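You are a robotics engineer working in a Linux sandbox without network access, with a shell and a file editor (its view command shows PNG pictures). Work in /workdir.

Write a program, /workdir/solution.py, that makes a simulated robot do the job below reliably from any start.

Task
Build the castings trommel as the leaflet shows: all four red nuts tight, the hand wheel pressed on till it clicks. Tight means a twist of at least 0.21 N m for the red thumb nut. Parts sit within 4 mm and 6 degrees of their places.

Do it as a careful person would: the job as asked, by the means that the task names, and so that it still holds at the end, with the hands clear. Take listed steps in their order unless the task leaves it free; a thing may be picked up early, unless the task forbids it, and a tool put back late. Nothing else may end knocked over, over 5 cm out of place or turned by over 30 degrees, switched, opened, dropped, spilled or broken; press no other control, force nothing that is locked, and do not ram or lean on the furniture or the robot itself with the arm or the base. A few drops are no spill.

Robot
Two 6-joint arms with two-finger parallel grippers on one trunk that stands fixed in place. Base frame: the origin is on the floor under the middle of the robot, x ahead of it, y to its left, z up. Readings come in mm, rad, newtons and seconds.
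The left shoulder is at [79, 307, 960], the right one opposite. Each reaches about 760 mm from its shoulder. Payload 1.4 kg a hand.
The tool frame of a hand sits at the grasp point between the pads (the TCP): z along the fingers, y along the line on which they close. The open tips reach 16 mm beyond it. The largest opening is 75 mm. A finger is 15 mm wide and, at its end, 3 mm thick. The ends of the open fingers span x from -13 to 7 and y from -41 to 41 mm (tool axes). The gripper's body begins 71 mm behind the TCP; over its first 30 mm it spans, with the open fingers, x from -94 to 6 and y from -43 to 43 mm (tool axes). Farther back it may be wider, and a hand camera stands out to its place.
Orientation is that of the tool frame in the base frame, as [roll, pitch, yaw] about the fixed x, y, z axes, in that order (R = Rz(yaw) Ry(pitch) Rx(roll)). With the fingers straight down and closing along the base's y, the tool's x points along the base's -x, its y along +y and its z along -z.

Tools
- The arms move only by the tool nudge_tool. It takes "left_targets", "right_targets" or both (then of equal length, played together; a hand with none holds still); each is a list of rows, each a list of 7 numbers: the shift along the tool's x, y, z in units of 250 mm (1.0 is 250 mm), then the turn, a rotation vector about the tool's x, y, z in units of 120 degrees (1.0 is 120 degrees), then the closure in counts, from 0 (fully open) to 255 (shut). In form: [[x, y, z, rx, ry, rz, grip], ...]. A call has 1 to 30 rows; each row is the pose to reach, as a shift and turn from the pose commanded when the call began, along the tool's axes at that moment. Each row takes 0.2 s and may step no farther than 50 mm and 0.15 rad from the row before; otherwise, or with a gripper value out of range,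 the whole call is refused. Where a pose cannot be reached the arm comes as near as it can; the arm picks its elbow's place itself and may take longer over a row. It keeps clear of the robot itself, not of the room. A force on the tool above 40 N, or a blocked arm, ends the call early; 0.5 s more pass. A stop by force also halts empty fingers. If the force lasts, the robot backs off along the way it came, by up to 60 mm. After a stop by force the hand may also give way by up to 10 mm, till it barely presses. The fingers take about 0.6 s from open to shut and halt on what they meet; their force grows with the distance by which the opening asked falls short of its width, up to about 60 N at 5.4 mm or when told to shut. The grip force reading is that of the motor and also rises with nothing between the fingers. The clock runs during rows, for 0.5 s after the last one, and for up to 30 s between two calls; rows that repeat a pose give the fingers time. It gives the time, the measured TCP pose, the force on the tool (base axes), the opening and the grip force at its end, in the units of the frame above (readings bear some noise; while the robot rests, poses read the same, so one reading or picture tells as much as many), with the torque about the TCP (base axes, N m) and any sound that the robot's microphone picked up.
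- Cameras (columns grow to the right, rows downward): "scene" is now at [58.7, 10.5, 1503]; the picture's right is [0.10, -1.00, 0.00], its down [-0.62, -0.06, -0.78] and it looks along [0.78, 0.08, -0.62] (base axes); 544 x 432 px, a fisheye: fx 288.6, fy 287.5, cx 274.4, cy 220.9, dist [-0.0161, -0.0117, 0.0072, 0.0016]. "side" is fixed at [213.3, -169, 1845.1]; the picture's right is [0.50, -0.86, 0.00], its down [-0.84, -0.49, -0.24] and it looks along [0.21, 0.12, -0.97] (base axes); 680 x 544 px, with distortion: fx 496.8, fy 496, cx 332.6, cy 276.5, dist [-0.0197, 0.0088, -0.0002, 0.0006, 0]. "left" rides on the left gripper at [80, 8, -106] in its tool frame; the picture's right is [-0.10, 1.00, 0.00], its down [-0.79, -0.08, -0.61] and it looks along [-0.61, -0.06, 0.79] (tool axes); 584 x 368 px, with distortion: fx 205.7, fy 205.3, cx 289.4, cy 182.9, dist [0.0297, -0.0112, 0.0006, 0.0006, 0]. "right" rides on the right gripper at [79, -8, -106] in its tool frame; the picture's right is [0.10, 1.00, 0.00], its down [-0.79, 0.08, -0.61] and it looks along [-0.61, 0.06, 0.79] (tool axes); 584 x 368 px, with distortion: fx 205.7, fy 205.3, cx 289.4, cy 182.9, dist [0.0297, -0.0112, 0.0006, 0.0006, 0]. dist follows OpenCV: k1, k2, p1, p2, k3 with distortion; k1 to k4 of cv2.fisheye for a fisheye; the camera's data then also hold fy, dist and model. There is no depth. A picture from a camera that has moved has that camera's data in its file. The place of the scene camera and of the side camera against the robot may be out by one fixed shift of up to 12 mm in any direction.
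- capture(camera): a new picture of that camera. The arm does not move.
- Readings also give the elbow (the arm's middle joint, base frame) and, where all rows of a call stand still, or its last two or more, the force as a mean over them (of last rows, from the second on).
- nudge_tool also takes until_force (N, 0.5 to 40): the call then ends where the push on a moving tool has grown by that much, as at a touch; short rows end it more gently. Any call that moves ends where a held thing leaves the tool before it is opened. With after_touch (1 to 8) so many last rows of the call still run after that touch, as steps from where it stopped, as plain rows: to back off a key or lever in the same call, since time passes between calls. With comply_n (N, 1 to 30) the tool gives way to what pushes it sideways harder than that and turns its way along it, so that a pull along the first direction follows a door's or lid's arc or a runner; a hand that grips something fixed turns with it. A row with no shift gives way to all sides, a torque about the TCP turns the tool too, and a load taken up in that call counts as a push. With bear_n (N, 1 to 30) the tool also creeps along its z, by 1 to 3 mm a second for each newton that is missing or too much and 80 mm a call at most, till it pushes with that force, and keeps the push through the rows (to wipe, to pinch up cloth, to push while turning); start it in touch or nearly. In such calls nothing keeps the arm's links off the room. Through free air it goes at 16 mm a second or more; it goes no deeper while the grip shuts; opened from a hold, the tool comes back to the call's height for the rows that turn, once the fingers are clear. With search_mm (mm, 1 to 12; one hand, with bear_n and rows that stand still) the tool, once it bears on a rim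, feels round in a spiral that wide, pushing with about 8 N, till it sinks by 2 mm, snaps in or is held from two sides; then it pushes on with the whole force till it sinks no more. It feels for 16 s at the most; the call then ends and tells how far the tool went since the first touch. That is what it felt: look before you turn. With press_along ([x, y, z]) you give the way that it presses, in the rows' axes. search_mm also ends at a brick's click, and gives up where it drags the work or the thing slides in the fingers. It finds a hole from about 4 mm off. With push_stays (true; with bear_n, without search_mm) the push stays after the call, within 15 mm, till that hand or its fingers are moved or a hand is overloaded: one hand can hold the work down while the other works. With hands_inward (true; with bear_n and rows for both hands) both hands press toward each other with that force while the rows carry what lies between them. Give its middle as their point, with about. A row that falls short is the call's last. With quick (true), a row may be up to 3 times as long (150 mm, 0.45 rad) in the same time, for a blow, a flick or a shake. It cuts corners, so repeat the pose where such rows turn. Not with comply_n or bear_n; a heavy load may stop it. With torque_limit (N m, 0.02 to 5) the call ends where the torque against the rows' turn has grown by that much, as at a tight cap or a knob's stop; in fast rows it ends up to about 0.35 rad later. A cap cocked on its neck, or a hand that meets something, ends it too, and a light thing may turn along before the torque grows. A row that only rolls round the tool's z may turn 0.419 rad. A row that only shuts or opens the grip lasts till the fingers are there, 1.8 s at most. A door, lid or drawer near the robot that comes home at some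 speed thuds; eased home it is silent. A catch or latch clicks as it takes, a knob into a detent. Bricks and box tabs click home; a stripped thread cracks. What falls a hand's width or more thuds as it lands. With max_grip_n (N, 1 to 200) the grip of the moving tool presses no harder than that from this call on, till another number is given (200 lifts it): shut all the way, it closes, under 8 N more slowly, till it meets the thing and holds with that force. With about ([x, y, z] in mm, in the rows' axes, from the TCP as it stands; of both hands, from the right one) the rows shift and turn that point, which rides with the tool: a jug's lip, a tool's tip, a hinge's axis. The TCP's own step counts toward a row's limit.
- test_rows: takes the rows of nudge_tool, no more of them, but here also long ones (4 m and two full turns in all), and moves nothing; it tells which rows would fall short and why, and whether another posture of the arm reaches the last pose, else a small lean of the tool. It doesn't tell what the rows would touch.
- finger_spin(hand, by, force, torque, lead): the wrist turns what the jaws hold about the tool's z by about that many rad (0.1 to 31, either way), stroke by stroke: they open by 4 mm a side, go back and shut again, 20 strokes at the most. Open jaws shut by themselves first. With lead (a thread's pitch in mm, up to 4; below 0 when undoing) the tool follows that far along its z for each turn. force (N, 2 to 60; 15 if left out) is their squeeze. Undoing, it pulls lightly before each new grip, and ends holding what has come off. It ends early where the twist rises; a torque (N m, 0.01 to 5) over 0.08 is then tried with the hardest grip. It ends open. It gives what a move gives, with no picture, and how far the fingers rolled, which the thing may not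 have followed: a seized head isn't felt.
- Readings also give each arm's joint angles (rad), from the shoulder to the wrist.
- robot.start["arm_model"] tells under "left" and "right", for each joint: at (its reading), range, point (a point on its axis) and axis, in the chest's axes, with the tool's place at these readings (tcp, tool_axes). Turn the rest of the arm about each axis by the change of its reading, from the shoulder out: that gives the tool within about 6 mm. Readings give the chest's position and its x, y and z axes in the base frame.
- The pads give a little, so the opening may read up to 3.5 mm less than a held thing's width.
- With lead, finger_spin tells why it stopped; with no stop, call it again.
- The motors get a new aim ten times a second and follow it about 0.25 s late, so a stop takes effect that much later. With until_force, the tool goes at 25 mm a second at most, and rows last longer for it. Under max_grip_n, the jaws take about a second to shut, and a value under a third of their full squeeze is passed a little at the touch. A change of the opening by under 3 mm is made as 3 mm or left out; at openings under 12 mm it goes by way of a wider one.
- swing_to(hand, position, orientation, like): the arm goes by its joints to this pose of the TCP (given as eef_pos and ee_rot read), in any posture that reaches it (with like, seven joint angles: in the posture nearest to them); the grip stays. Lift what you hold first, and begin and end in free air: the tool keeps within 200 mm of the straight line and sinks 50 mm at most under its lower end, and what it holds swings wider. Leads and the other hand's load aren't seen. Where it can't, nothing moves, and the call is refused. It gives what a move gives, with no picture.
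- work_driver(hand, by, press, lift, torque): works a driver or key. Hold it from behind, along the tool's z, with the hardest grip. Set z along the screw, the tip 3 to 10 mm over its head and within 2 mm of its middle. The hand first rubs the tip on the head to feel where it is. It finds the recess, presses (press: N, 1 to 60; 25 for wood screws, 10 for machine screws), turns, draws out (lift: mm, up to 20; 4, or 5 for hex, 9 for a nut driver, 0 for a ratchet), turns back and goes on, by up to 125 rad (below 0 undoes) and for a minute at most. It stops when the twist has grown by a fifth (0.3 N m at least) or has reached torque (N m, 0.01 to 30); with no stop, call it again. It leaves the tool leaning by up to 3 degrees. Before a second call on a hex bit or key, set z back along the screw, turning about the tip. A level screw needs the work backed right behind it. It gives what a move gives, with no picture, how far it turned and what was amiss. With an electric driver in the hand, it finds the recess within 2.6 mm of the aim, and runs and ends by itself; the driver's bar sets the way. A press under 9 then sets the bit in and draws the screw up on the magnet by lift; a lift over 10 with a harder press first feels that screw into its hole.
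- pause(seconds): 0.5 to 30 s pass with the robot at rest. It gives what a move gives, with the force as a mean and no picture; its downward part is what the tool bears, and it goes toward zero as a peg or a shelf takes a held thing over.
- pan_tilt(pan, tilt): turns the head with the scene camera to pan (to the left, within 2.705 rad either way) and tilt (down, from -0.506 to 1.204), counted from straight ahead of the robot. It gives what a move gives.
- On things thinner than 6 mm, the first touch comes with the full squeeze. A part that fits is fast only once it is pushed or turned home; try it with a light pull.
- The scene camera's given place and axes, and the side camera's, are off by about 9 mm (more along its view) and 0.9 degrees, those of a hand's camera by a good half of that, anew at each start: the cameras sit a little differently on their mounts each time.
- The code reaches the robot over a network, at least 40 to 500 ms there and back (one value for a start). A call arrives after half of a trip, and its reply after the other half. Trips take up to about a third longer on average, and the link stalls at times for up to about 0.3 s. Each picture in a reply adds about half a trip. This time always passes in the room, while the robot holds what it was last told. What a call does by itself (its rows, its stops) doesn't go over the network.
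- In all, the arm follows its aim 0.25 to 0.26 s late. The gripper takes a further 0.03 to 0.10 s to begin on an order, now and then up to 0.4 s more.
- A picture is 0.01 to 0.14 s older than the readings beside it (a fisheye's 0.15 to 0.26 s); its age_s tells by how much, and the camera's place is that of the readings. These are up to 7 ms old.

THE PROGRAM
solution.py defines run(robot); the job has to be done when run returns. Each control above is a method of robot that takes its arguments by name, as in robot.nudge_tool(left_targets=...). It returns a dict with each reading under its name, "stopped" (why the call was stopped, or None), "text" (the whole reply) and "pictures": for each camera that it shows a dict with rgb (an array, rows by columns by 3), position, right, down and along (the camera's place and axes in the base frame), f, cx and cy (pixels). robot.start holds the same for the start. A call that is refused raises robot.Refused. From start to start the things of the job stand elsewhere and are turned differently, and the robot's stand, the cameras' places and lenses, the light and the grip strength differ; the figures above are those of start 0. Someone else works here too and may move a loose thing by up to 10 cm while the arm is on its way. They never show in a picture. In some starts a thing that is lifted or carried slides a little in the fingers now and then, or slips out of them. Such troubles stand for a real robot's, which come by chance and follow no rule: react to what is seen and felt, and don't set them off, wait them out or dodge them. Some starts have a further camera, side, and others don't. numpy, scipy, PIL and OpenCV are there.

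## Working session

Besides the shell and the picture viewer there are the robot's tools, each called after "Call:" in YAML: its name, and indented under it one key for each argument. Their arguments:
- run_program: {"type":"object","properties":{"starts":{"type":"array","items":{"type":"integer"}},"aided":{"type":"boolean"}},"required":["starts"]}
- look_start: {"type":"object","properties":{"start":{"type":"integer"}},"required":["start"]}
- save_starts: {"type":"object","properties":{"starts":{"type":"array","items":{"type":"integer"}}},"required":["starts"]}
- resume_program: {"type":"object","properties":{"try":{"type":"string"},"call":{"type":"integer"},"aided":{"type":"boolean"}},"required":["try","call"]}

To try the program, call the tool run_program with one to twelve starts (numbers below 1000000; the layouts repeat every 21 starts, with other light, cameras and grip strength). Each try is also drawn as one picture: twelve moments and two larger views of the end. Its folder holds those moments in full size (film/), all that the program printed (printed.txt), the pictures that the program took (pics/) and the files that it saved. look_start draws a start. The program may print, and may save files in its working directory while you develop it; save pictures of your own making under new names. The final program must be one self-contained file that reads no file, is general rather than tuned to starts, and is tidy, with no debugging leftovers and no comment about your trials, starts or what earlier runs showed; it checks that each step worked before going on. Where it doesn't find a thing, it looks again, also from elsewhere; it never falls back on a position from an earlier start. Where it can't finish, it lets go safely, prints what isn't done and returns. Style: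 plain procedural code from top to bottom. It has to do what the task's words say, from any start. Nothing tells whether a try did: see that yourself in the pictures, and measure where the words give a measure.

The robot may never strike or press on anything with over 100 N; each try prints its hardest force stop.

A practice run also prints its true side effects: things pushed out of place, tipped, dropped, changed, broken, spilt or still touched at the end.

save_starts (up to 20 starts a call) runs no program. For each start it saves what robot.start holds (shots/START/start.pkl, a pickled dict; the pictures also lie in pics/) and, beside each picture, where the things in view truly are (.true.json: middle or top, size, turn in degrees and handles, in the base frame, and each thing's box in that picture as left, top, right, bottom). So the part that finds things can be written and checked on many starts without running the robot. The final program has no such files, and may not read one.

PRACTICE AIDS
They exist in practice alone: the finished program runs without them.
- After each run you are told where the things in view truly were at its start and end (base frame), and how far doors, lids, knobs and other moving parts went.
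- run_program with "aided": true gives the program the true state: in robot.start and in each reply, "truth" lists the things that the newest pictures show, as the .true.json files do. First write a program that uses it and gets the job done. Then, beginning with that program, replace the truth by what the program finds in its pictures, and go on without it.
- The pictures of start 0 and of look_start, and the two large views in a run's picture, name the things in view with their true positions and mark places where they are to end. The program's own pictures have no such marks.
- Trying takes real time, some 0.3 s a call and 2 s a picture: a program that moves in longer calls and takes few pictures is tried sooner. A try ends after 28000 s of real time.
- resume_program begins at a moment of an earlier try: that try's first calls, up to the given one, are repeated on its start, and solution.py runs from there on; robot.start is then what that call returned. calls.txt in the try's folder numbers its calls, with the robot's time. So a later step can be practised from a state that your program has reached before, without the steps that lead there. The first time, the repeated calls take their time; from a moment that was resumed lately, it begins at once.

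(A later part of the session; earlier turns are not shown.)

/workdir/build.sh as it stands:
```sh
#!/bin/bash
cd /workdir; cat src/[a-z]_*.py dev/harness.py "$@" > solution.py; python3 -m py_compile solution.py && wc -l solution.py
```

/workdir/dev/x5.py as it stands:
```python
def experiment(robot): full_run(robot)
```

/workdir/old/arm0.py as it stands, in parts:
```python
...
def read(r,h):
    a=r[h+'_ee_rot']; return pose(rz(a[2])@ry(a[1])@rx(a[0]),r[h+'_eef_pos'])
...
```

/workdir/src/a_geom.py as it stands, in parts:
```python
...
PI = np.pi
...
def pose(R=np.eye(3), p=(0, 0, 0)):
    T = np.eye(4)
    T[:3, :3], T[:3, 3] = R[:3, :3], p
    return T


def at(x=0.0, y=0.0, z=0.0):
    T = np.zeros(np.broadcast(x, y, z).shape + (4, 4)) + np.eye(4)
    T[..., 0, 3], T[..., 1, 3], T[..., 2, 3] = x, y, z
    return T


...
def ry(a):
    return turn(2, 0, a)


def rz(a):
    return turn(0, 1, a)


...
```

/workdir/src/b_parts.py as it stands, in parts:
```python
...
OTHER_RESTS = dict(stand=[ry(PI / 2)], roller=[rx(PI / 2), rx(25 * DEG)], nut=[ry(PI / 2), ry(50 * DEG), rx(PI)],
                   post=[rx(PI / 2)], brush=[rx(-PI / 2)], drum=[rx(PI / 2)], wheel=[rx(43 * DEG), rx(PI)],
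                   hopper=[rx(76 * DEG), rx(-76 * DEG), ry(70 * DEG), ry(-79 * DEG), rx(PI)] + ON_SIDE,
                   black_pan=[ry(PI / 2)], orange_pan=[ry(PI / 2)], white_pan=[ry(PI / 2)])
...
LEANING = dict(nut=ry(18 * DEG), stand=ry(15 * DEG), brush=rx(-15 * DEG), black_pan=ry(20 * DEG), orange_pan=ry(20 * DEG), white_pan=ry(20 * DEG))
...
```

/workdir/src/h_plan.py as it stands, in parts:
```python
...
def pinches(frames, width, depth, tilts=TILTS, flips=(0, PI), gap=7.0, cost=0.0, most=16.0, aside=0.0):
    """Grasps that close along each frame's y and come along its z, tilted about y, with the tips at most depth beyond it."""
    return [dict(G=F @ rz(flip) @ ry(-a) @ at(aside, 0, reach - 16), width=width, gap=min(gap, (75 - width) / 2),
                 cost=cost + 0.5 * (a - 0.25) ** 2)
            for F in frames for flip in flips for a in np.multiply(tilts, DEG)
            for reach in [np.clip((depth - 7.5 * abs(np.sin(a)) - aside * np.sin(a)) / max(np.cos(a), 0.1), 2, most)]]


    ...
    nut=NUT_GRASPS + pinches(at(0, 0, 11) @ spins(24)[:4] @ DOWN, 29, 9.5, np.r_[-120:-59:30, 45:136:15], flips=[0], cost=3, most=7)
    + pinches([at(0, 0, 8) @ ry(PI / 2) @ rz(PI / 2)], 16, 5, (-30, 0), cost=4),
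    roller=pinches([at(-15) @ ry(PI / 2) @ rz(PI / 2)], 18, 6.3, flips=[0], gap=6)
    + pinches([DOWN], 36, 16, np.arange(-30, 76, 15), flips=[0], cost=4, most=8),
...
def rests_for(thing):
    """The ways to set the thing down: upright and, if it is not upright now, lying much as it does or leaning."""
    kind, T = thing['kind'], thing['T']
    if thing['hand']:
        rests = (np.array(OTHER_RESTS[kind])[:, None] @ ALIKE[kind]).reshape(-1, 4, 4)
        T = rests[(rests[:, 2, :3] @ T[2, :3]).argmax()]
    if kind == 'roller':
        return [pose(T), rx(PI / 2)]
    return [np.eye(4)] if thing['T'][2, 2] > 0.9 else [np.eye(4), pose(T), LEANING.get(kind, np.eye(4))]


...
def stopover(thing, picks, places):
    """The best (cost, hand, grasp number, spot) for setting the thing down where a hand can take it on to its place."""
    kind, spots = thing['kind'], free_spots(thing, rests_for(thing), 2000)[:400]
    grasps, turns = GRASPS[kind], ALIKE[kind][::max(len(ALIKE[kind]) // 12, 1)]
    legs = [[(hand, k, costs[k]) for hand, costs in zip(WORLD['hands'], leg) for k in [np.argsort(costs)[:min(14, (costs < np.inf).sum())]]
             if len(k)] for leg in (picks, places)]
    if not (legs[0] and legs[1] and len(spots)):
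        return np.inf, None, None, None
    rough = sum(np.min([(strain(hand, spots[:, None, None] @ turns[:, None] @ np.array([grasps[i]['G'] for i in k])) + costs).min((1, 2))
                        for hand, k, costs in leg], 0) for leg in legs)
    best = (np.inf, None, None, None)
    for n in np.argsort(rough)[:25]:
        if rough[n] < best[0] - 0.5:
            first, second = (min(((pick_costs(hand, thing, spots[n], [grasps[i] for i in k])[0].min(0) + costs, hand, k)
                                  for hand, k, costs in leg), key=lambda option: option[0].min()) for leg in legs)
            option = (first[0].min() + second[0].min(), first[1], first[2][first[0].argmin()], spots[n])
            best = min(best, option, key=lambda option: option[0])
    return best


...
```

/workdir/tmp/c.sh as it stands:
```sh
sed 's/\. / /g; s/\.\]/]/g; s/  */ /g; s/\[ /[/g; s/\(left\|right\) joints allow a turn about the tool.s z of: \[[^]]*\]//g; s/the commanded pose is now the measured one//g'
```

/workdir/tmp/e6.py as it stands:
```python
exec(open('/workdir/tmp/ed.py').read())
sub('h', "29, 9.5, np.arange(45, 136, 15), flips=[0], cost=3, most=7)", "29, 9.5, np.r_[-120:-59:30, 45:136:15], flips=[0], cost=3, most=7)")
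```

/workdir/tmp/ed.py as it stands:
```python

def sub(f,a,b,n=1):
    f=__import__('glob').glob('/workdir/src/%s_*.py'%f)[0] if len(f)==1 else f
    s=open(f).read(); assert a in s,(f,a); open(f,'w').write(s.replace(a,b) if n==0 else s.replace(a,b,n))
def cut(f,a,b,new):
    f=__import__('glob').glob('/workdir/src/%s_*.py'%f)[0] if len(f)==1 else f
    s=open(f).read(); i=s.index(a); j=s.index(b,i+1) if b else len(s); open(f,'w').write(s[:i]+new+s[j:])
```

```bash
cd /workdir && cat tmp/fd.py && cat src/b_parts.py && cat tmp/fake.py
```

```text
# smoke test of solution.py (dev build) with a kinematic fake robot: python3 tmp/fake.py START...
import sys,os,pickle,time
for S,KINDS in [(int(a.split(':')[0]),a.split(':')[1:]) for a in sys.argv[1:]]:
    d='/tmp/fd_start%d'%S; os.makedirs(d,exist_ok=True); os.chdir(d); G={'__name__':'sol','KINDS':KINDS}
    exec(compile(open('/workdir/solution.py').read(),'solution.py','exec'),G)
    exec('''
class Robot:
    Refused=ValueError; t=0
    def __init__(s):
        s.h=[dict(shoulder=np.array([60,300*k,960.]),q=PARKED*[k,1,1,1,1,1],w=75.,side=k,name=n) for k,n in((1,'left'),(-1,'right'))]; s.start=s.reply()
    def reply(s,text=''):
        r=dict(t=s.t,stopped=None,text=text)
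        for h in s.h:
            T=plain_pose(h,h['q']); q=h['q']; k=-h['side']; n=h['name']
            r.update({n+'_eef_pos':T[:3,3],n+'_ee_rot':Rotation.from_matrix(T[:3,:3]).as_euler('xyz'),n+'_width':h['w'],n+'_ft_torque':[0,0,0.1 if getattr(s,'quick',0) else 1.0],n+'_force':[0,0,0],n+'_joint angles':[k*q[0],q[1],0,q[2],q[3],k*q[4]+PI/2,k*q[5]]})
        return r
    def nudge_tool(s,**k):
        s.quick=k.get('quick')
        for h in s.h:
            rows=k.get(h['name']+'_targets')
            if rows:
                rows=np.array(rows); assert 1<=len(rows)<=30 and np.isfinite(rows).all(); P=np.array([np.eye(4)]+[pose(rotv(r[3:6]*120*DEG),r[:3]*250) for r in rows]); D=inv(P[:-1])@P[1:]; f=3 if k.get('quick') else 1
                assert norm(D[:,:3,3]).max()<50*f and Rotation.from_matrix(D[:,:3,:3]).magnitude().max()<.15*f
                h['q']=plain_joints(h,plain_pose(h,h['q'])@P[-1]); o=(255-rows[-1,6])/3.4; h['w']=o if o>0.1 else 27.6 if k.get('quick') else h['w'] if h.get('shut') else WORLD.pop('due',9.); h['shut']=o<=0.1; n=len(rows)
        s.t+=n*.2+.9; return s.reply('heard: click' if len([a for a in k if 'targets' in a])>1 else '')
    def pause(s,**k): return s.reply()
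    pan_tilt=pause
    def capture(s,camera):
        s.t+=.6; return dict(s.reply(),pictures={camera:dict(rgb=np.zeros((368,584,3),np.uint8),right=X,down=Y,along=Z,position=0*X,f=205.,cx=290.,cy=183.)})
def match(view,group,scene,centre,C,count=3,most=400):
    np.linalg.cholesky(C+1e-12*np.eye(6)); return dict(d=np.zeros(6),centre=centre,info=inv(spread(1,1,1,1,1,1)),pull=np.zeros(6),score=.6,count=50)
def take_stock():
    if WORLD.get('stocked'): return [park(h) for h in WORLD['hands']]
    r=WORLD['robot']; WORLD.update(pickle.load(open('/workdir/tmp/d%d.pkl'%(START%21),'rb')),robot=r,stocked=True); WORLD['head']=[b for b in WORLD['blocks'] if b.get('name')=='scene'][0]
    for t in WORLD['things']: t['shape']=SHAPES[t['kind']]
    for b in WORLD['blocks']:
        if 'hand' in b: b.setdefault('on',b['hand'])
    note_readings(r.reply())
    for h in WORLD['hands']: h.update(aim=plain_pose(h,h['q']),looks=0)
def find(t,*a,**k):
    if t['kind'] in LEANING and t['T'][2,2]>.9 and t['T'][2,3]>0: suppose(t,at(*t['T'][:2,3],ground_under(t['T'][:3,3]))@rz(yaw_of(t['T'])),NUDGED,GROUND)
    t['found']=t['T'][2,3]>0; return t['found']
def find_in_holder(t): return False
def fresh_clues(): return []
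def keep_view(v): WORLD['views'].append(v)
def rub(hand,tool,axis,*a,_r=rub,**k): _r(hand,tool,axis,*a,**k); glide(hand,shifted(tool,-5*axis))
def pick_up(t,p,_p=pick_up): WORLD['due']=p['width']; _p(t,p)
BACKLASH=BACKLASH*1e-3; STIFFNESS=STIFFNESS*30
def checkpoint(tag): pass
def _flush(): pass

import re
R=Robot(); P=__import__('builtins').print; rng=np.random.default_rng(START)
def save(): return pickle.dumps(({k:v for k,v in WORLD.items() if k not in ('robot','views')},R.h))
def load(b):
    w,R.h=pickle.loads(b); WORLD.update(w,robot=R,views=[])
    for t in WORLD['things']: t['shape']=SHAPES[t['kind']]
F='/workdir/tmp/states%d.pkl'%(START%21)
if not os.path.exists(F):
    wake_up(R); persist(take_stock); persist(place_bed); S=[]
    for i in range(19):
        for t in WORLD['things']: t['shape']=None
        S.append(save()); load(S[-1]); do(i)
    pickle.dump(S,open(F,'wb'))
S=pickle.load(open(F,'rb')); out=[]
for i,rests in ((1,[0]),(3,[0,1,2]),(6,[0,1]),(9,[0]),(10,[0]),(12,[0]),(13,[0]),(15,[1]),(16,[0]),(17,[0,2,3]),(18,[0])):
    for r in rests:
        if KINDS and not any(k in STEPS[i][1] for k in KINDS): continue
        load(S[i]); a,t,g=step(i); rest=OTHER_RESTS[t['kind']][r]; c0=centre_of(t); c1=(g['base']['T']@g['place'])[:3,3]; sh=t['shape']; rng=np.random.default_rng([START,i,r])
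        for _ in range(2000):
            c=c0+(c1-c0)*rng.uniform(-.5,.7,1).clip(0)+rng.normal(size=3)*(20+sh['radius']/2)
            T=at(c[0],c[1],ground_under(c))@rz(rng.uniform(-PI,PI))@at(*-apply(rest,sh['centre'])[:2],-apply(rest,sh['points'])[:,2].min())@rest
            sk=apply(T,skin_of(t))
            if gaps(sk+1.0*Z,0.0,obstacles(t)).min()>0.5 and sk[:,0].min()>table_front(): break
        suppose(t,T,NUDGED,GROUND); n0=len(open('log.txt').read()); t0=time.time()
        ok=persist(do_step,lambda t,g:(fetch(t,g),bring_over(t,g)),t,g,tries=2); L=open('log.txt').read()[n0:]
        ch=''.join('%s%.0f%s'%(m[1][0],float(m[2]),'*'*(m[4]=='True'))+('' if m[0]==t['kind'] else '(%s)'%m[0][:3]) if m[0] else 'E(%s)'%m[5][:14] for m in re.findall(r'plan (\\w+) hand=(\\w+) cost=(\\S+) k=(\\d+) spot=(\\w+)|ERROR e=(.*)',L))
        out.append('%s%d:%s%s'%(t['kind'][:3],r,ch,'' if ok else ' FAIL@%.0f,%.0f'%tuple(c[:2])))
P(START,' '.join(out),flush=True)
''',G)


# ---------------------------------------------------------------- the parts

PAINTS = dict(grey=(-0.1, 0.01, 0), steel=(-0.3, -0.05, 0.05), white=(0.1, 0.02, 0.02), black=(-1.3, 0.05, 0.02),
              wood=(0.07, 0.14, 0.22), beech=(-0.14, 0.29, 0.4), yellow=(-0.25, 0.18, 0.85), orange=(-0.25, 0.52, 0.47),
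              brass=(-0.3, 0.25, 0.6), red=(-0.35, 0.65, 0.14), green=(-0.55, -0.32, 0.15), blue=(-0.5, -0.43, -0.46))
TABLE, BOARD = 740.0, 9.0
STUDS, RODS, SOCKET = [(-85, 0), (85, 0)], [(-45, 76.2), (45, 76.2)], (-128.8, 0)
CRADLES = [(x, y) for x in (114, 52) for y in (12.4, 78.4)]
POST_PEGS = [(-119, -1.5), (-69, -1.5)]
PEGS = [(x, y, 3.2, 21) for x in (-119, -59) for y in (-73, -138)] + [(x, y, 3.4, 34) for x, y in POST_PEGS] + [(31, 42, 5, 19)]


def rounded(a, b, r):
    return [(sx * (a - r + r * np.cos(t)), sy * (b - r + r * np.sin(t)))
            for sx, sy in ((1, 1), (-1, 1), (-1, -1), (1, -1)) for t in (np.arange(4) * PI / 6)[::sx * sy]]


def lobed(r, n):
    return [(r * np.cos(a + b), r * np.sin(a + b)) for a in (np.arange(n) + 0.5) * 2 * PI / n for b in (-0.75 / n, 0.75 / n)]


def forks(paint, T, z0, floor, top):
    """The two slotted cheeks that bear a roller."""
    pieces = []
    for x0, x1 in ((10.6, 15), (-15, -10.6)):
        pieces.append((paint, box(x0, x1, -11, 11, z0, floor, T)))
        pieces += [(paint, prism([(4 * s, floor), (11 * s, floor), (11 * s, top), (6.5 * s, top), (4 * s, top - 4)], x0, x1,
                                 T @ rz(PI / 2) @ rx(PI / 2))) for s in (1, -1)]
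    return pieces


def socket(paint, T):
    return paint, box(-14.5, 14.5, -14.5, 14.5, -0.2, 24.1, T), box(-10.1, 10.1, -10.1, 10.1, -0.2, 24.15, T)


def bed_pieces():
    pieces = [('green', box(-152, 152, -91.7, 91.7, 3.6, 13.8)), socket('green', at(*SOCKET, 14))]
    pieces += [('black', box(-1, 1, -1, 1, 0, 3.6, at(x, y))) for x in (130, -130) for y in (70, -70)]
    pieces += [('green', box(x - 1.2, x + 1.2, -59.6, 59.6, 13.8, 19)) for x in (-102.4, -67.8, 0, 67.8, 102.4, 150)]
    pieces += [('green', box(x0, x1, y - 1.2, y + 1.2, 13.8, 19)) for y in (58.4, -58.4) for x0, x1 in ((-66.6, 66.6), (103.6, 148.8))]
    return pieces + [('steel', rod(3.3, 13.8, 42.4, at(*p))) for p in STUDS] + [('steel', rod(3.8, 13.8, 140, at(*p))) for p in RODS]


def pan_pieces(paint, half):
    return [(paint, prism(rounded(half, 55, 5), 0, 32), prism(rounded(half - 1.8, 53.2, 3.2), 2, 32.05))]


def drum_pieces():
    return ([('blue', rod(56, z, z + 10), rod(43, z - 0.05, z + 10.05)) for z in (0, 85, 170)]
            + [('blue', rod(12, 170, 192)), ('steel', rod(6, 192, 204)), ('grey', rod(46, 10, 170), rod(45, 9.95, 170.05))])


def hopper_pieces():
    side = rx(PI / 2)
    return [('grey', prism([(-13, 0), (5, 0), (5, 77), (-13, 81.6)], -9, 9, side)),
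            ('grey', prism([(-30, 86), (30, 70.5), (30, 94), (8, 130), (-30, 130)], -28, 28, side),
             prism([(-28.2, 87.3), (30.05, 72.3), (30.05, 94.02), (8.03, 130.05), (-28.2, 130.05)], -26.2, 26.2, side))]


def finger_pieces(side, sections):
    cuts = [[(x0, side * y0, z), (x1, side * y0, z), (x1, side * y1, z), (x0, side * y1, z)] for z, x0, x1, y0, y1 in sections]
    return [('black', loft(a, b)) for a, b in zip(cuts, cuts[1:])]


SHAPES = dict(
    table=make_shape([('grey', box(0, 3000, -1500, 1500, -0.5, 0))], 8),
    leaflet=make_shape([('white', box(0, 1, -210, 210, 0, 303, ry(23 * DEG)))], 8),
    left_board=make_shape([('wood', box(-142, 142, -170, 170, 0, BOARD)), socket('wood', at(-61.5, -79, 5))]
                          + [piece for p in CRADLES for piece in forks('wood', at(*p), BOARD, 26, 36)], 4),
    right_board=make_shape([('wood', box(-142, 142, -170, 170, 0, BOARD))]
                           + [('wood', rod(r, BOARD, top, at(x, y))) for x, y, r, top in PEGS], 4),
    bed=make_shape(bed_pieces(), 3),
    stand=make_shape([('grey', box(-15, 15, -58, 58, 0, 12), rod(5.2, -0.05, 12.05))]
                     + forks('grey', at(0, 42), 12, 41.4, 53) + forks('grey', at(0, -42), 12, 41.4, 53), 2),
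    roller=make_shape([('yellow', rod(14.9, -7.5, 7.5)), ('yellow', rod(18, 7.5, 9)), ('yellow', rod(18, -9, -7.5)),
                       ('steel', rod(3.3, -16, 16))], 2),
    nut=make_shape([('brass', rod(9, 0, 6.2)), ('red', prism(lobed(15, 6), 6.2, 14.6)),
                    ('red', prism(lobed(15, 6), 14.6, 16, top=lobed(13.8, 6)), rod(4.3, 14, 16.05))], 2),
    post=make_shape([('white', rod(9, 0, 94), rod(4.45, -0.05, 94.05))]),
    black_pan=make_shape(pan_pieces('black', 30)),
    orange_pan=make_shape(pan_pieces('orange', 30)),
    white_pan=make_shape(pan_pieces('white', 20.5)),
    brush=make_shape([piece for s in (1, -1) for piece in (
        ('beech', box(0, 78 * s, -2, 20, 0, 16), rod(5.2, -0.05, 16.05, at(45 * s, 9))),
        ('black', box(10.6 * s, 74 * s, -19.3, -2, 0.3, 11.3)))]),
    drum=make_shape(drum_pieces(), 4),
    hopper=make_shape(hopper_pieces()),
    wheel=make_shape([('black', rod(12, 0, 14.4)), ('black', rod(27.2, 14.4, 23.2)),
                      ('black', prism(circle(27.2, 28), 23.2, 25.2, top=circle(25.4, 28)))]))

FINGER = [(13.7, -4.5, 7.4, -0.6, 2.3), (-10.4, -26, 7.9, 0.1, 6), (-22.9, -35.3, 8.1, 0.6, 10.2), (-35.4, -46.1, 8.3, 1.1, 15.6)]
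FINGERS = [make_shape(finger_pieces(side, FINGER), 1.5) for side in (1, -1)]
FINGER_ROOTS = [make_shape(finger_pieces(side, [(-33, -48, 9, 0, 16), (-56, -80, 9, 0, 29)]), 500) for side in (1, -1)]
PALM = make_shape([('black', box(-94, 8, -66, 66, -101, -55))], 500)

ROUND, PANS = ('nut', 'roller', 'post', 'drum', 'wheel'), ('black_pan', 'orange_pan', 'white_pan')
ON_SIDE = [rx(PI / 2), rx(-PI / 2), ry(PI / 2), ry(-PI / 2)]
OTHER_RESTS = dict(stand=[ry(PI / 2)], roller=[rx(PI / 2), rx(25 * DEG)], nut=[ry(PI / 2), ry(50 * DEG), rx(PI)],
                   post=[rx(PI / 2)], brush=[rx(-PI / 2)], drum=[rx(PI / 2)], wheel=[rx(43 * DEG), rx(PI)],
                   hopper=[rx(76 * DEG), rx(-76 * DEG), ry(70 * DEG), ry(-79 * DEG), rx(PI)] + ON_SIDE,
                   black_pan=[ry(PI / 2)], orange_pan=[ry(PI / 2)], white_pan=[ry(PI / 2)])
# Let go like this, a thing tips upright by itself.
LEANING = dict(nut=ry(18 * DEG), stand=ry(15 * DEG), brush=rx(-15 * DEG), black_pan=ry(20 * DEG), orange_pan=ry(20 * DEG), white_pan=ry(20 * DEG))
PERIODS = dict(stand=PI, roller=PI, nut=PI / 3, black_pan=PI, orange_pan=PI, white_pan=PI)
# smoke test of solution.py (dev build) with a kinematic fake robot: python3 tmp/fake.py START...
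import sys,os,pickle,time
for S in map(int,sys.argv[1:]):
    d='/tmp/fk_start%d'%S; os.makedirs(d,exist_ok=True); os.chdir(d); G={'__name__':'sol'}
    exec(compile(open('/workdir/solution.py').read(),'solution.py','exec'),G)
    exec('''
class Robot:
    Refused=ValueError; t=0
    def __init__(s):
        s.h=[dict(shoulder=np.array([60,300*k,960.]),q=PARKED*[k,1,1,1,1,1],w=75.,side=k,name=n) for k,n in((1,'left'),(-1,'right'))]; s.start=s.reply()
    def reply(s,text=''):
        r=dict(t=s.t,stopped=None,text=text)
        for h in s.h:
            T=plain_pose(h,h['q']); q=h['q']; k=-h['side']; n=h['name']
            r.update({n+'_eef_pos':T[:3,3],n+'_ee_rot':Rotation.from_matrix(T[:3,:3]).as_euler('xyz'),n+'_width':h['w'],n+'_ft_torque':[0,0,0.1 if getattr(s,'quick',0) else 1.0],n+'_force':[0,0,0],n+'_joint angles':[k*q[0],q[1],0,q[2],q[3],k*q[4]+PI/2,k*q[5]]})
        return r
    def nudge_tool(s,**k):
        s.quick=k.get('quick')
        for h in s.h:
            rows=k.get(h['name']+'_targets')
            if rows:
                rows=np.array(rows); assert 1<=len(rows)<=30 and np.isfinite(rows).all(); P=np.array([np.eye(4)]+[pose(rotv(r[3:6]*120*DEG),r[:3]*250) for r in rows]); D=inv(P[:-1])@P[1:]; f=3 if k.get('quick') else 1
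                assert norm(D[:,:3,3]).max()<50*f and Rotation.from_matrix(D[:,:3,:3]).magnitude().max()<.15*f
                h['q']=plain_joints(h,plain_pose(h,h['q'])@P[-1]); o=(255-rows[-1,6])/3.4; h['w']=o if o>0.1 else 27.6 if k.get('quick') else h['w'] if h.get('shut') else WORLD.pop('due',9.); h['shut']=o<=0.1; n=len(rows)
        s.t+=n*.2+.9; return s.reply('heard: click' if len([a for a in k if 'targets' in a])>1 else '')
    def pause(s,**k): return s.reply()
    pan_tilt=pause
    def capture(s,camera):
        s.t+=.6; return dict(s.reply(),pictures={camera:dict(rgb=np.zeros((368,584,3),np.uint8),right=X,down=Y,along=Z,position=0*X,f=205.,cx=290.,cy=183.)})
def match(view,group,scene,centre,C,count=3,most=400):
    np.linalg.cholesky(C+1e-12*np.eye(6)); return dict(d=np.zeros(6),centre=centre,info=inv(spread(1,1,1,1,1,1)),pull=np.zeros(6),score=.6,count=50)
def take_stock():
    if WORLD.get('stocked'): return [park(h) for h in WORLD['hands']]
    r=WORLD['robot']; WORLD.update(pickle.load(open('/workdir/tmp/d%d.pkl'%(START%21),'rb')),robot=r,stocked=True); WORLD['head']=[b for b in WORLD['blocks'] if b.get('name')=='scene'][0]
    for t in WORLD['things']: t['shape']=SHAPES[t['kind']]
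    for b in WORLD['blocks']:
        if 'hand' in b: b.setdefault('on',b['hand'])
    note_readings(r.reply())
    for h in WORLD['hands']: h.update(aim=plain_pose(h,h['q']),looks=0)
def find(t,*a,**k):
    if t['kind'] in LEANING and t['T'][2,2]>.9 and t['T'][2,3]>0: suppose(t,at(*t['T'][:2,3],ground_under(t['T'][:3,3]))@rz(yaw_of(t['T'])),NUDGED,GROUND)
    t['found']=t['T'][2,3]>0; return t['found']
def find_in_holder(t): return False
def fresh_clues(): return []
def keep_view(v): WORLD['views'].append(v)
def rub(hand,tool,axis,*a,_r=rub,**k): _r(hand,tool,axis,*a,**k); glide(hand,shifted(tool,-5*axis))
def pick_up(t,p,_p=pick_up): WORLD['due']=p['width']; _p(t,p)
BACKLASH=BACKLASH*1e-3; STIFFNESS=STIFFNESS*30
def checkpoint(tag): pass
def _flush(): pass
t0=time.time(); R=Robot(); run(R)
L=open('log.txt').read()
import re
out=['%s %s%.1f#%s%s'%(m[0][:3],m[1][0],float(m[2]),m[3],'*'*(m[4]=='True')) if m[0] else 'ERR(%s)'%m[5] if m[5] else 'D(%s)'%m[6].replace('gap=','').replace('tilts=','') for m in re.findall(r'plan (\\w+) hand=(\\w+) cost=(\\S+) k=(\\d+) spot=(\\w+)|ERROR e=(.*)|drag option cost=(.*)',L)]
__import__('builtins').print(START,'cpu %.0f sim %.0f'%(time.time()-t0,R.t),' '.join(out),L[L.index('CRASH'):][-700:] if 'CRASH' in L else '',flush=True)
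''',G)
```

```bash
cd /workdir && export OMP_NUM_THREADS=1 OPENBLAS_NUM_THREADS=1 && python3 tmp/fd.py 15:nut 2>&1 | tail -3; grep -a "plan\|ERROR\|shut" /tmp/fd_start15/log.txt | head -40; ls tmp/states*
```

```text
15 nut0:rinfrinfrinfr1 nut1:l3 nut2:E(no hand can ta)E(no hand can ta) FAIL@383,-149 nut1:r1
   1     1 plan nut hand=right cost=inf k=57 spot=False
   7    16 shut width=16 due=16
  19    42 plan nut hand=right cost=inf k=57 spot=False
  24    52 shut width=16 due=16
  36    79 plan nut hand=right cost=inf k=55 spot=False
  41    90 shut width=16 due=16
  53   118 plan nut hand=right cost=0.84 k=12 spot=False
  58   131 shut width=27.60 due=27.60
  63   144 plan nut hand=left cost=3.21 k=9 spot=False
  69   161 shut width=27.60 due=27.60
  74   174 ERROR e=no hand can take the nut
  85   193 ERROR e=no hand can take the nut
  86   193 plan nut hand=right cost=0.69 k=9 spot=False
  92   209 shut width=27.60 due=27.60
tmp/states1.pkl
tmp/states12.pkl
tmp/states15.pkl
tmp/states2.pkl
tmp/states3.pkl
tmp/states4.pkl
tmp/states5.pkl
tmp/states7.pkl
tmp/states9.pkl
```

```bash
cd /workdir && export OMP_NUM_THREADS=1 OPENBLAS_NUM_THREADS=1 && cat > tmp/e7.py <<'EOF'
exec(open('/workdir/tmp/ed.py').read())
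sub('h', """    + pinches([at(0, 0, 8) @ ry(PI / 2) @ rz(PI / 2)], 16, 5, (-30, 0), cost=4),""",
"""    + pinches([at(0, 0, 8) @ ry(PI / 2) @ rz(PI / 2)], 16, 5, (-30, 0), cost=4)
    + pinches([at(0, 0, 9.5) @ rz(PI / 2)], 27.6, 5, (-45, -30, 0, 30, 45), flips=[0], cost=4),""")
sub('h', """    return [np.eye(4)] if thing['T'][2, 2] > 0.9 else [np.eye(4), pose(T), LEANING.get(kind, np.eye(4))]""",
"""    if T[2, 2] < -0.9:
        return [OTHER_RESTS[kind][0]]
    return [np.eye(4)] if thing['T'][2, 2] > 0.9 else [np.eye(4), pose(T), LEANING.get(kind, np.eye(4))]""")
sub('h', """    best = (np.inf, None, None, None)
    for n in np.argsort(rough)[:25]:
""", """    best, order = (np.inf, None, None, None), np.argsort(rough)
    upright = spots[order, 2, 2].round(2)
    for n in np.concatenate([order[upright == rest][:20] for rest in np.unique(upright)[::-1]]):
""")
EOF
python3 tmp/e7.py && ./build.sh dev/x5.py && time python3 tmp/fd.py 15:nut 1:nut 2:nut 3:nut 4:nut 5:nut 7:nut 9:nut 12:nut 2>&1 | tail -20
```

```text
2362 solution.py
15 nut0:rinfrinfrinfr1 nut1:l3 nut2:rinfrinfrinfrinfrinfE(the nut could )rinfrinfrinfrinfrinfE(the nut could ) FAIL@383,-149 nut1:r1
1 nut0:rinfr12*r0 nut1:rinf(pos)r5 nut2:rinfrinfrinfr13*r0 nut1:r6
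2 nut0:rinfr13*l0 nut1:r0 nut2:rinf(pos)rinf(pos)rinfrinfrinfE(the nut could )rinfrinfrinfrinfrinfE(the nut could ) FAIL@478,-159 nut1:r1
3 nut0:rinfrinfrinfrinfrinfE(the nut could )rinfrinfrinfrinfr13*E(the nut could ) FAIL@532,-47 nut1:r7 nut2:linflinflinflinflinfE(the nut could )linflinflinflinflinfE(the nut could ) FAIL@515,-4 nut1:r1
4 nut0:r14*r0 nut1:r1 nut2:rinfrinfrinfrinfrinfE(the nut could )linflinflinflinflinfE(the nut could ) FAIL@365,-188 nut1:r0
5 nut0:l12*l0 nut1:linfl0 nut2:linflinflinflinflinfE(the nut could )linflinflinflinflinfE(the nut could ) FAIL@375,-71 nut1:r1
7 nut0:rinfl13*l0 nut1:r1 nut2:linflinflinflinflinfE(the nut could )linflinflinflinflinfE(the nut could ) FAIL@396,-115 nut1:r1
9 nut0:rinfr0 nut1:l1 nut2:rinfrinfrinfrinfrinfE(the nut could )rinfrinfrinfrinfrinfE(the nut could ) FAIL@335,-135 nut1:r1
12 nut0:l14*l0 nut1:r13*l0 nut2:linflinflinflinflinfE(the nut could )linflinflinflinflinfE(the nut could ) FAIL@398,-139 nut1:r1
real	4m33.495s
user	4m31.815s
sys	0m1.399s
```

```bash
cd /workdir && cat tmp/l.sh; sh tmp/l.sh 016 1102 640 720 170
```

```text
# l.sh RUN START a b [width] [filter]
awk -v a=$3 -v b=$4 '$1>=a && $1<=b' /workdir/runs/$1_start$2/log.txt | grep -av "${6:-tall\|watch\|f=$}" | sh /workdir/tmp/c.sh | sed 's/text=.*heard/heard/; s/text=.*//' | cut -c1-${5:-130}
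 640 1591 stroke by=112.50 M=0.12 w=27.40 miss=[-2.4 -2.7 -2.4]
 641 1596 stroke by=112.50 M=0.08 w=29.30 miss=[-1.4 -2.2 -0.6]
 642 1600 stroke by=112.50 M=0.15 w=27.40 miss=[-2.3 -2.3 -1.4]
 643 1604 stroke by=112.50 M=0.14 w=29.30 miss=[-2.4 -2.4 -1.5]
 644 1609 stroke by=112.50 M=0.09 w=27.40 miss=[-2.9 -3.9 -1.6]
 645 1613 stroke by=112.50 M=0.13 w=29.30 miss=[-2.7 -3.6 -2.3]
 646 1618 stroke by=112.50 M=0.15 w=27.40 miss=[-2.2 -2.6 0.4]
 647 1622 stroke by=112.50 M=-0.01 w=29.30 miss=[-1.3 -1.1 -1.8]
 648 1627 stroke by=112.50 M=0.11 w=27.40 miss=[-1.6 -2.4 -1.3]
 649 1631 stroke by=112.50 M=0.10 w=28.90 miss=[-1.9 -2.1 -2.6]
 650 1636 stroke by=112.50 M=0.12 w=27.70 miss=[-1.7 -2.4 -1.6]
 651 1640 stroke by=112.50 M=0.10 w=29.30 miss=[-2.3 -3.3 -1.8]
 652 1645 stroke by=112.50 M=0.13 w=27.40 miss=[-1.5 -2.7 -1.9]
 653 1649 stroke by=112.50 M=-0.04 w=29.30 miss=[-1.2 -1.8 -0.9]
 654 1654 stroke by=112.50 M=0.13 w=27.40 miss=[-2.3 -2.9 -0.8]
 655 1657 stroke by=45.00 M=0.16 w=28.90 miss=[-0.5 -3.8 -1.6]
 656 1660 stroke by=45.00 M=0.14 w=28.90 miss=[-0.6 -2.4 -1.9]
 657 1663 stroke by=45.00 M=0.14 w=28.90 miss=[-0.7 -3.1 -1.9]
 658 1666 stroke by=45.00 M=0.14 w=29.30 miss=[-0.5 -3.1 -2.6]
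 659 1670 stroke by=45.00 M=0.11 w=29.30 miss=[-1.1 -3.5 -1.5]
 660 1673 stroke by=45.00 M=0.29 w=28.90 miss=[-0.5 -3 -1.2]
 661 1676 stroke by=45.00 M=0.31 w=27.40 miss=[-0.5 -2.9 -0.6]
 662 1680 stroke by=45.00 M=0.25 w=27.70 miss=[-1.6 0.9 -0.7]
 662 1680 run down left=-0.09
 663 1682 stroke by=0.00 M=-0.04 w=28.90 miss=[2.4 -0.5 -2.1]
 673 1692 !! nudge_tool stopped=stopped in row 1 (right hand): the held thing left the tool;  
 673 1692 ERROR e=the arm was stopped at a nut
 677 1700 .pic c=scene f=bed:0.52(1.4) left_:0.56(3.6) right:0.64(2.7)
 678 1700 plan strokes hand=right cost=112.50 k=35 spot=False closing=-146.25
 680 1706 nut height first h=0.69 seen=True
 680 1706 nut height h=0.69
 680 1706 .pic c=right f=bed:0.73(0.9) nut:0.70(3.9)
 682 1708 .pic c=right f=bed:0.70(0.3) bed:0.70(0.9)
 683 1711 hang by=[4 2.3 -1 ] turn=1.12
 684 1714 at grasp miss=[-0.3 1.7 -0.3]
 685 1717 stroke by=45.00 M=0.09 w=23.60 miss=[2 -11.9 -1.6]
 686 1721 stroke by=45.00 M=0.16 w=26.60 miss=[1 -8 -1.1]
 687 1724 stroke by=45.00 M=0.19 w=23.20 miss=[3.5 -11.3 -1.9]
 688 1728 stroke by=45.00 M=0.07 w=0.00 miss=[13.4 -13.5 -7.8]
 688 1728 ERROR e=the fingers have lost their hold on a nut
 694 1738 .pic c=scene f=bed:0.52(1.0) left_:0.56(2.9) right:0.64(2.4)
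 695 1738 plan strokes hand=right cost=112.50 k=35 spot=False closing=-146.25
 697 1744 nut height first h=0.41 seen=True
 697 1744 nut height h=0.41
 697 1744 .pic c=right f=bed:0.73(1.2) nut:0.72(4.4)
 699 1746 .pic c=right f=bed:0.71(0.8) bed:0.72(0.4)
 700 1749 hang by=[1 -1.1 -0.2] turn=1.36
 701 1752 at grasp miss=[-0.4 2.3 0.1]
 702 1755 stroke by=45.00 M=0.19 w=23.60 miss=[2.1 -11.9 -1.9]
 703 1759 stroke by=45.00 M=0.08 w=28.50 miss=[-0.4 -1.5 -1.3]
 704 1762 stroke by=45.00 M=0.22 w=23.60 miss=[2.5 -11.3 -1.5]
 705 1765 stroke by=45.00 M=0.19 w=23.90 miss=[1.7 -11.8 -2.3]
 706 1769 stroke by=45.00 M=-0.05 w=23.60 miss=[3.7 -10.4 -1.7]
 707 1773 stroke by=45.00 M=-0.09 w=28.10 miss=[-0.4 -3.8 -0.8]
 708 1777 stroke by=45.00 M=0.03 w=28.10 miss=[-0.4 -4 -1.7]
 709 1780 stroke by=45.00 M=0.06 w=23.20 miss=[1.8 -12.1 -1.7]
 710 1784 stroke by=45.00 M=0.04 w=27.00 miss=[1.2 -7.6 -0.6]
 711 1788 stroke by=45.00 M=0.11 w=23.60 miss=[3 -10.8 -1.3]
 712 1791 stroke by=45.00 M=0.20 w=23.60 miss=[1.6 -11.8 -2.2]
 713 1794 stroke by=45.00 M=0.16 w=27.00 miss=[1.7 -7.4 -1.4]
 714 1798 stroke by=45.00 M=0.03 w=28.10 miss=[-0.5 -3.9 -2.3]
 714 1798 run down left=-0.12
 715 1800 stroke by=0.00 M=0.04 w=28.10 miss=[1.3 0.6 -2.4]
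 718 1803 snug w=28.50 r=[62 85 116]
```

```bash
cd /workdir && grep -n "upright == rest\|T\[2, 2\] < -0.9\|9.5) @ rz" src/h_plan.py; cat src/g_move.py
```

```text
37:    + pinches([at(0, 0, 9.5) @ rz(PI / 2)], 27.6, 5, (-45, -30, 0, 30, 45), flips=[0], cost=4),
130:    if T[2, 2] < -0.9:
163:    for n in np.concatenate([order[upright == rest][:20] for rest in np.unique(upright)[::-1]]):


# ---------------------------------------------------------------- keeping clear

FINGER_BALLS = np.array([(x, r, z, r) for z, x0, r, n in ((14.5, -8, 1.5, 3), (9, -12, 1.8, 4), (3, -16, 2.2, 4), (-4, -21, 2.6, 4),
                                                         (-12, -28, 3.3, 5), (-21, -37, 4.7, 5), (-32, -50, 7, 5), (-44, -70, 10, 5))
                         for x in np.linspace(x0 + r, 7.5 - r, n)] + [(x, 12, -60, 14) for x in np.linspace(-86, -4, 5)])
HAND_BALLS = np.array([(x, y, -80, 19) for x in np.linspace(-84, -9, 4) for y in (-28, 0, 28)]
                      + [(-44, 0, -120, 35), (-44, 0, -165, 35), (15, 0, -117, 14), (38, 0, -117, 14), (60, 0, -117, 15), (87, 0, -116, 23)])
LINK_BALLS = [(4, (-65, 0, 0), 40), (3, (-45, 0, 35), 40), (3, (0, 0, 0), 48), (2, (-60, 0, 180), 38), (2, (-60, 0, 110), 38),
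              (2, (-20, 0, 20), 65), (1, (0, 0, 170), 42), (1, (0, 0, 90), 42), (1, (0, 0, 0), 62)]
RADII = np.r_[FINGER_BALLS[:, 3], FINGER_BALLS[:, 3], HAND_BALLS[:, 3], [r for _, _, r in LINK_BALLS]]
ROOM = dict(T=np.eye(4), shape=make_shape([('grey', box(-120, 180, -435, 435, 796, 868)), ('grey', box(-90, 45, -80, 80, 0, 1500)),
                                           ('grey', rod(76, 860, 965, at(60, 300))), ('grey', rod(76, 860, 965, at(60, -300))),
                                           ('grey', box(0, 1200, 800, 900, 0, 1500)), ('grey', box(0, 1200, -900, -720, 0, 1500))], 500))


def gaps(points, radii, things, far=40.0):
    """For each ball its distance from the nearest of the things, up to far."""
    flat, radii = points.reshape(-1, 3).astype(np.float32), np.broadcast_to(radii, points.shape[:-1]).ravel()
    gap, low, high = np.full(len(flat), far), flat.min(0, initial=1e4), flat.max(0, initial=-1e4)
    for thing in things:
        shape, centre, r = thing['shape'], centre_of(thing), radii + thing.get('berth', 0)
        if norm(np.clip(centre, low, high) - centre) < shape['radius'] + far + 65:
            local = apply(inv(thing['T']).astype(np.float32), flat)
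            x, y, z = (np.abs(local - np.float32(shape['centre'])) - np.float32(shape['half'])).T
            near = np.flatnonzero(np.maximum(np.maximum(x, y), z) - r < gap)
            for k in np.array_split(near, len(near) // 4000 + 1)[:len(near)]:
                d = np.maximum.reduceat(local[k] @ np.float32(shape['planes'][:, :3].T) - np.float32(shape['walls']), shape['first'], 1)
                gap[k] = np.minimum(gap[k], np.maximum(d[:, 0::2], -d[:, 1::2]).min(1) - r[k])
    return gap.reshape(points.shape[:-1])


def balls_of(hand, q, opening):
    """The centres of balls that fill the fingers, the hand and the arm, for each row of joint angles."""
    base, tool = frame_errors(hand)
    frames = links(hand, q + joint_errors(q) @ hand['errors'][6:16])
    T, finger = base @ frames[-1] @ tool, FINGER_BALLS[:, :3] + np.multiply.outer(opening, Y)[..., None, :] / 2
    arm = np.stack([apply(base @ frames[k], p) for k, p, _ in LINK_BALLS], 1)
    return np.concatenate([apply(T, finger), apply(T, finger * [1, -1, 1]), apply(T, HAND_BALLS[:, :3]), arm], 1)


def obstacles(*but):
    return [thing for thing in known() if not thing['hand'] and not any(thing is other for other in but)] + [ROOM]


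def is_tall(thing):
    return thing['kind'] in ('drum', 'hopper') and not thing['on'] and thing['T'][2, 2] > 0.9


def skin_of(thing):
    points = thing['shape']['points']
    return points[::len(points) // 150 + 1]


def clearance(hand, q, opening, things, carried=None, alone=False):
    """For each row of joint angles, how far the arm and what it carries stay from things, itself and the other arm."""
    balls = balls_of(hand, q, opening)
    gap, big = gaps(balls[:, :-3], RADII[:-3], things).min(1), np.r_[1, 41, np.flatnonzero(RADII > 9)]
    pairs = [(big[:-9], balls[:, -3:], RADII[-3:])]
    if not alone:
        other = other_hand(hand)
        pairs.append((big, balls_of(other, other['q'][None], other['width'])[:, big], RADII[big]))
    for mine, theirs, radii in pairs:
        gap = np.minimum(gap, (norm(balls[:, mine, None] - theirs[:, None]) - RADII[mine, None] - radii).min((1, 2)))
    if carried:
        skin = apply(true_pose(hand, q) @ carried['local'], skin_of(carried))
        gap = np.minimum(gap, gaps(skin, 0.0, things).min(1))
        gap = np.minimum(gap, (norm(skin[:, ::5, None] - balls[:, None, -6:]) - RADII[-6:]).min((1, 2)))
    return gap


def other_hand(hand):
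    return WORLD['hands'][hand is WORLD['hands'][0]]


def joint_room(q):
    """How far the joints are from their limits, and the elbow from being straight."""
    return np.minimum(np.minimum(q - LOWEST, HIGHEST - q).min(-1), 0.5 * (q[..., 2] - ELBOW_BEND - 0.25))


# ---------------------------------------------------------------- moving

SHUT = 0.0
PARKED = np.array([0.35, -0.3, 1.5, 1.2, 0, 0])
BACKLASH = np.array([5, 9, 9, 8, 5, 5]) / 1000
STIFFNESS = np.array([80, 80, 80, 10, 10, 10]) * 1000.0
DRUM_WEIGHT = 1.5


def call(name, **arguments):
    reply = getattr(WORLD['robot'], name)(**arguments)
    if 't' in reply:
        note_readings(reply)
    WORLD['clicks'] += any(line.startswith('heard') and ('click' in line or 'snap' in line) for line in reply['text'].split('\n'))
    return reply


def play(moves, **options):
    """Plays (hand, poses, openings) together, one row for each pose. Tells whether all the rows ran."""
    count = max(len(poses) for _, poses, _ in moves)
    for first in range(0, count, 30):
        targets = {}
        for hand, poses, openings in moves:
            k = np.arange(first, min(first + 30, count)).clip(0, len(poses) - 1)
            steps, openings = inv(hand['aim']) @ np.asarray(poses)[k], np.broadcast_to(openings, len(poses))[k]
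            turns = Rotation.from_matrix(steps[:, :3, :3]).as_rotvec() / (120 * DEG)
            targets[hand['name'] + '_targets'] = np.c_[steps[:, :3, 3] / 250, turns, np.clip(255 - 3.4 * openings, 0, 255)].tolist()
            hand.update(aim=poses[k[-1]], opening=openings[-1])
        reply = call('nudge_tool', **targets, **options)
        if reply['stopped'] or 'out of reach' in reply['text']:
            for hand, _, _ in moves:
                hand['aim'] = plain_pose(hand, hand['q'])
            return False
    return True


def rows_to(start, poses, stride=45.0, turn=0.14):
    """The poses, with more put between them where they lie over a stride or a turn apart."""
    rows = []
    for A, B in zip([start] + list(poses), poses):
        d = twist_of(B @ inv(A), A[:3, 3])
        count = int(max(norm(d[:3]) / stride, norm(d[3:]) / turn)) + 1
        rows += [between(A, B, (k + 1) / count) for k in range(count)]
    return rows


def aimed(hand, q):
    """The joint angles to command for these: within their limits, and bearing the drum's weight if the hand holds it."""
    thing = hand['holds']
    if thing and thing['kind'] == 'drum':
        heights = apply(plain_pose(hand, q[..., None, :] + np.eye(7, 6) / 1000) @ thing['local'], thing['shape']['centre'])[..., 2]
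        q = q + DRUM_WEIGHT * 1000 * (heights[..., :6] - heights[..., 6:]) / STIFFNESS
    return np.clip(q, LOWEST + [0, 0, 0.3, 0, 0, 0], HIGHEST)


def follow(hand, q, opening=None, stride=45.0):
    rows = rows_to(hand['aim'], plain_pose(hand, aimed(hand, q)), stride)
    done, thing = play([(hand, rows, hand['opening'] if opening is None else opening)]), hand['holds']
    if thing and not done:
        set_fingers(hand, SHUT)
    if thing and hand['width'] < min(0.5 * hand['grip'], 4):
        suppose(thing, thing['T'], spread(20, 20, 20, 20, 20, 20), GROUND)
        thing['found'], hand['holds'] = False, None
        raise RuntimeError('the ' + thing['kind'] + ' slipped out of the fingers')
    return done


def together(hands, goals, stride=0.03):
    """Takes the aims of the arms evenly to these joint angles."""
    ends = np.array([(plain_joints(hand, hand['aim']), aimed(hand, q)) for hand, q in zip(hands, goals)])
    count = int(np.abs(np.diff(ends, axis=1)).max() / stride) + 2
    return play([(hand, rows_to(hand['aim'], plain_pose(hand, np.linspace(*pair, count + 1)[1:])), hand['opening'])
                 for hand, pair in zip(hands, ends)])


def ease(hands):
    """Lets the arms stop pressing."""
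    for _ in range(3):
        if max(np.abs((plain_joints(hand, hand['aim']) - aimed(hand, hand['q'])) / BACKLASH).max() for hand in hands) > 3:
            together(hands, [hand['q'] for hand in hands], 0.05)


def set_fingers(hand, opening, **options):
    play([(hand, [hand['aim']] * 2, opening)], **options)


def spaced(hand, corners, stride, eased=False):
    """Joint angles along a broken line, about a stride apart for the hand."""
    dense = np.concatenate([np.linspace(a, b, 12) for a, b in zip(corners, corners[1:])])
    poses = plain_pose(hand, dense)
    turns = norm(np.diff(poses[:, :3, :3], axis=0).reshape(-1, 9)) / 2 ** 0.5
    way = np.r_[0, np.cumsum(np.maximum(norm(np.diff(poses[:, :3, 3], axis=0)), 320 * turns) + 1e-6)]
    steps = np.ones(int(way[-1] / stride) + 1)
    marks = np.cumsum(np.r_[0.35, 0.7, steps[2:], 0.65, 0.3, 0.1] if eased else np.r_[0, steps])
    return np.stack([np.interp(marks / marks[-1] * way[-1], way, column) for column in dense.T], 1)


def detours(hand, ends):
    """Pairs of joint angles by which to go between these ends: none, then lifted ever higher and drawn in, then by chance."""
    lift, draw, tools = np.array([0, -1, 0, 1, 0, 0]) / 430, np.array([0, -0.5, 1, -0.5, 0, 0]), true_pose(hand, ends)
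    rises = np.maximum(np.subtract.outer((0, 860, 920, 980, 1050, 1130), tools[:, 2, 3]), 25)[..., None]
    lifted = np.stack([joints_for(hand, shifted(tools, rises * Z)), ends + rises * lift, ends + rises * lift + 0.5 * draw], 1)
    rises, draws = np.moveaxis(RANDOM.uniform((0, -0.3), (340, 1), (50, 2, 1, 2)), -1, 0)
    chance = ends + rises * lift + draws * draw + RANDOM.normal(size=(50, 2, 6)) * 0.15
    pairs = np.r_[[ends], lifted.reshape(-1, 2, 6), chance[plain_pose(hand, chance)[..., 2, 3].max(1).argsort()]]
    return np.clip(pairs, LOWEST + [0.02, 0.02, 0.5, 0.02, 0.02, 0.02], HIGHEST - 0.02)


def route(hand, goal, opening):
    """Rows of joint angles along a clear way to the goal, closer together where the way is narrow or the load heavy."""
    things, best = [dict(thing, berth=10 * is_tall(thing)) for thing in obstacles()[:-1]] + [ROOM], (-np.inf, None)
    for pair in detours(hand, np.array([hand['q'], goal])):
        corners = np.r_[[hand['q']], pair, [goal]]
        q = spaced(hand, corners, 16)
        gap, count = clearance(hand, q, opening, things, hand['holds']), np.arange(len(q))
        due = np.minimum(np.minimum(gap[0] + 3 * count, gap[-1] + 3 * count[::-1]) - 1, 24)
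        if gap.min() > min(gap[0], gap[-1], 8) - 2:
            heights = plain_pose(hand, corners)[:, 2, 3]
            best = max(best, ((gap - due).min() - (heights.max() - max(*heights[::3], 1050)).clip(0) / 30, corners), key=lambda option: option[0])
        if best[0] > -1:
            break
    if best[1] is None:
        raise RuntimeError('no clear way for the ' + hand['name'] + ' arm')
    note('route', short=best[0], top=true_pose(hand, best[1])[:, 2, 3].max()) if hand['holds'] or best[0] < -1 else 0
    return spaced(hand, best[1], 42 if best[0] > -1 and hand['holds'] is not the('drum') else 22, eased=True)


def travel(hand, goal, opening=None):
    """Takes the arm to these joint angles along a clear way."""
    opening = hand['opening'] if opening is None else opening
    for _ in range(3):
        if follow(hand, np.r_[route(hand, goal, max(opening, hand['width'] * bool(hand['holds']))), [goal]], opening):
            return
    raise RuntimeError('the ' + hand['name'] + ' arm was stopped on its way')


def park(hand):
    goal = PARKED * [hand['side'], 1, 1, 1, 1, 1]
    if np.abs(hand['q'] - goal).max() > 0.1:
        travel(hand, goal)


def shifted(T, by):
    return at(*np.moveaxis(by, -1, 0)) @ T


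def approach(hand, T, back, short=0.0, stride=9.0, force=None):
    """Brings the tool in a straight line, against back and as long as that, to T, each joint coming from one side so that its lag is known.
    Where it is to stop short of T, in free air, it learns from that how far the tool hangs off its aim."""
    count = int(norm(back) / stride) + 2
    left = np.r_[1, 1, np.linspace(1, 0, count + 1)[:-1], 0.5 / count, 0.15 / count, 0]
    line = joints_for(hand, shifted(T, np.outer(left + short / norm(back), back)))
    lag = BACKLASH * np.sign(joints_for(hand, T) - joints_for(hand, shifted(T, 4 * unit(back))) + 1e-9)
    q = line + np.outer(np.r_[-1.5, -1.5, 0.5, np.ones(len(line) - 3)], lag)
    if force is not None:
        q = np.r_[q, q[-1] + np.outer([0.3, 0.7, 1], force @ jacobian(hand, q[-1])[:3] / STIFFNESS)]
    done = follow(hand, q, stride=20)
    if done and short:
        miss = plain_pose(hand, hand['q']) @ inv(plain_pose(hand, line[-1]))
        note('hang', by=(miss @ hand['aim'] - hand['aim'])[:3, 3], turn=norm(logr(miss)) / DEG)
        hand['aim'] = miss @ hand['aim'] if norm(logr(miss)) > 2 * DEG else pose(hand['aim'], (miss @ hand['aim'])[:3, 3])
    return done


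def leading(hand, poses, force=np.zeros(3)):
    """Joint angles to command, so that the tool goes through the poses against the joints' friction and presses with the force."""
    q = joints_for(hand, np.array(poses))
    lag = np.clip(8 * np.diff(q, axis=0, prepend=[hand['q']]), -BACKLASH, BACKLASH)
    return q + lag + np.array([force @ jacobian(hand, row)[:3] for row in q]) / STIFFNESS


def glide(hand, T, stride=10.0, force=np.zeros(3)):
    """Moves the tool in a straight line from where it is to T."""
    return follow(hand, leading(hand, rows_to(hand['T'], [between(hand['T'], T, 0.06), T], stride), force))
```

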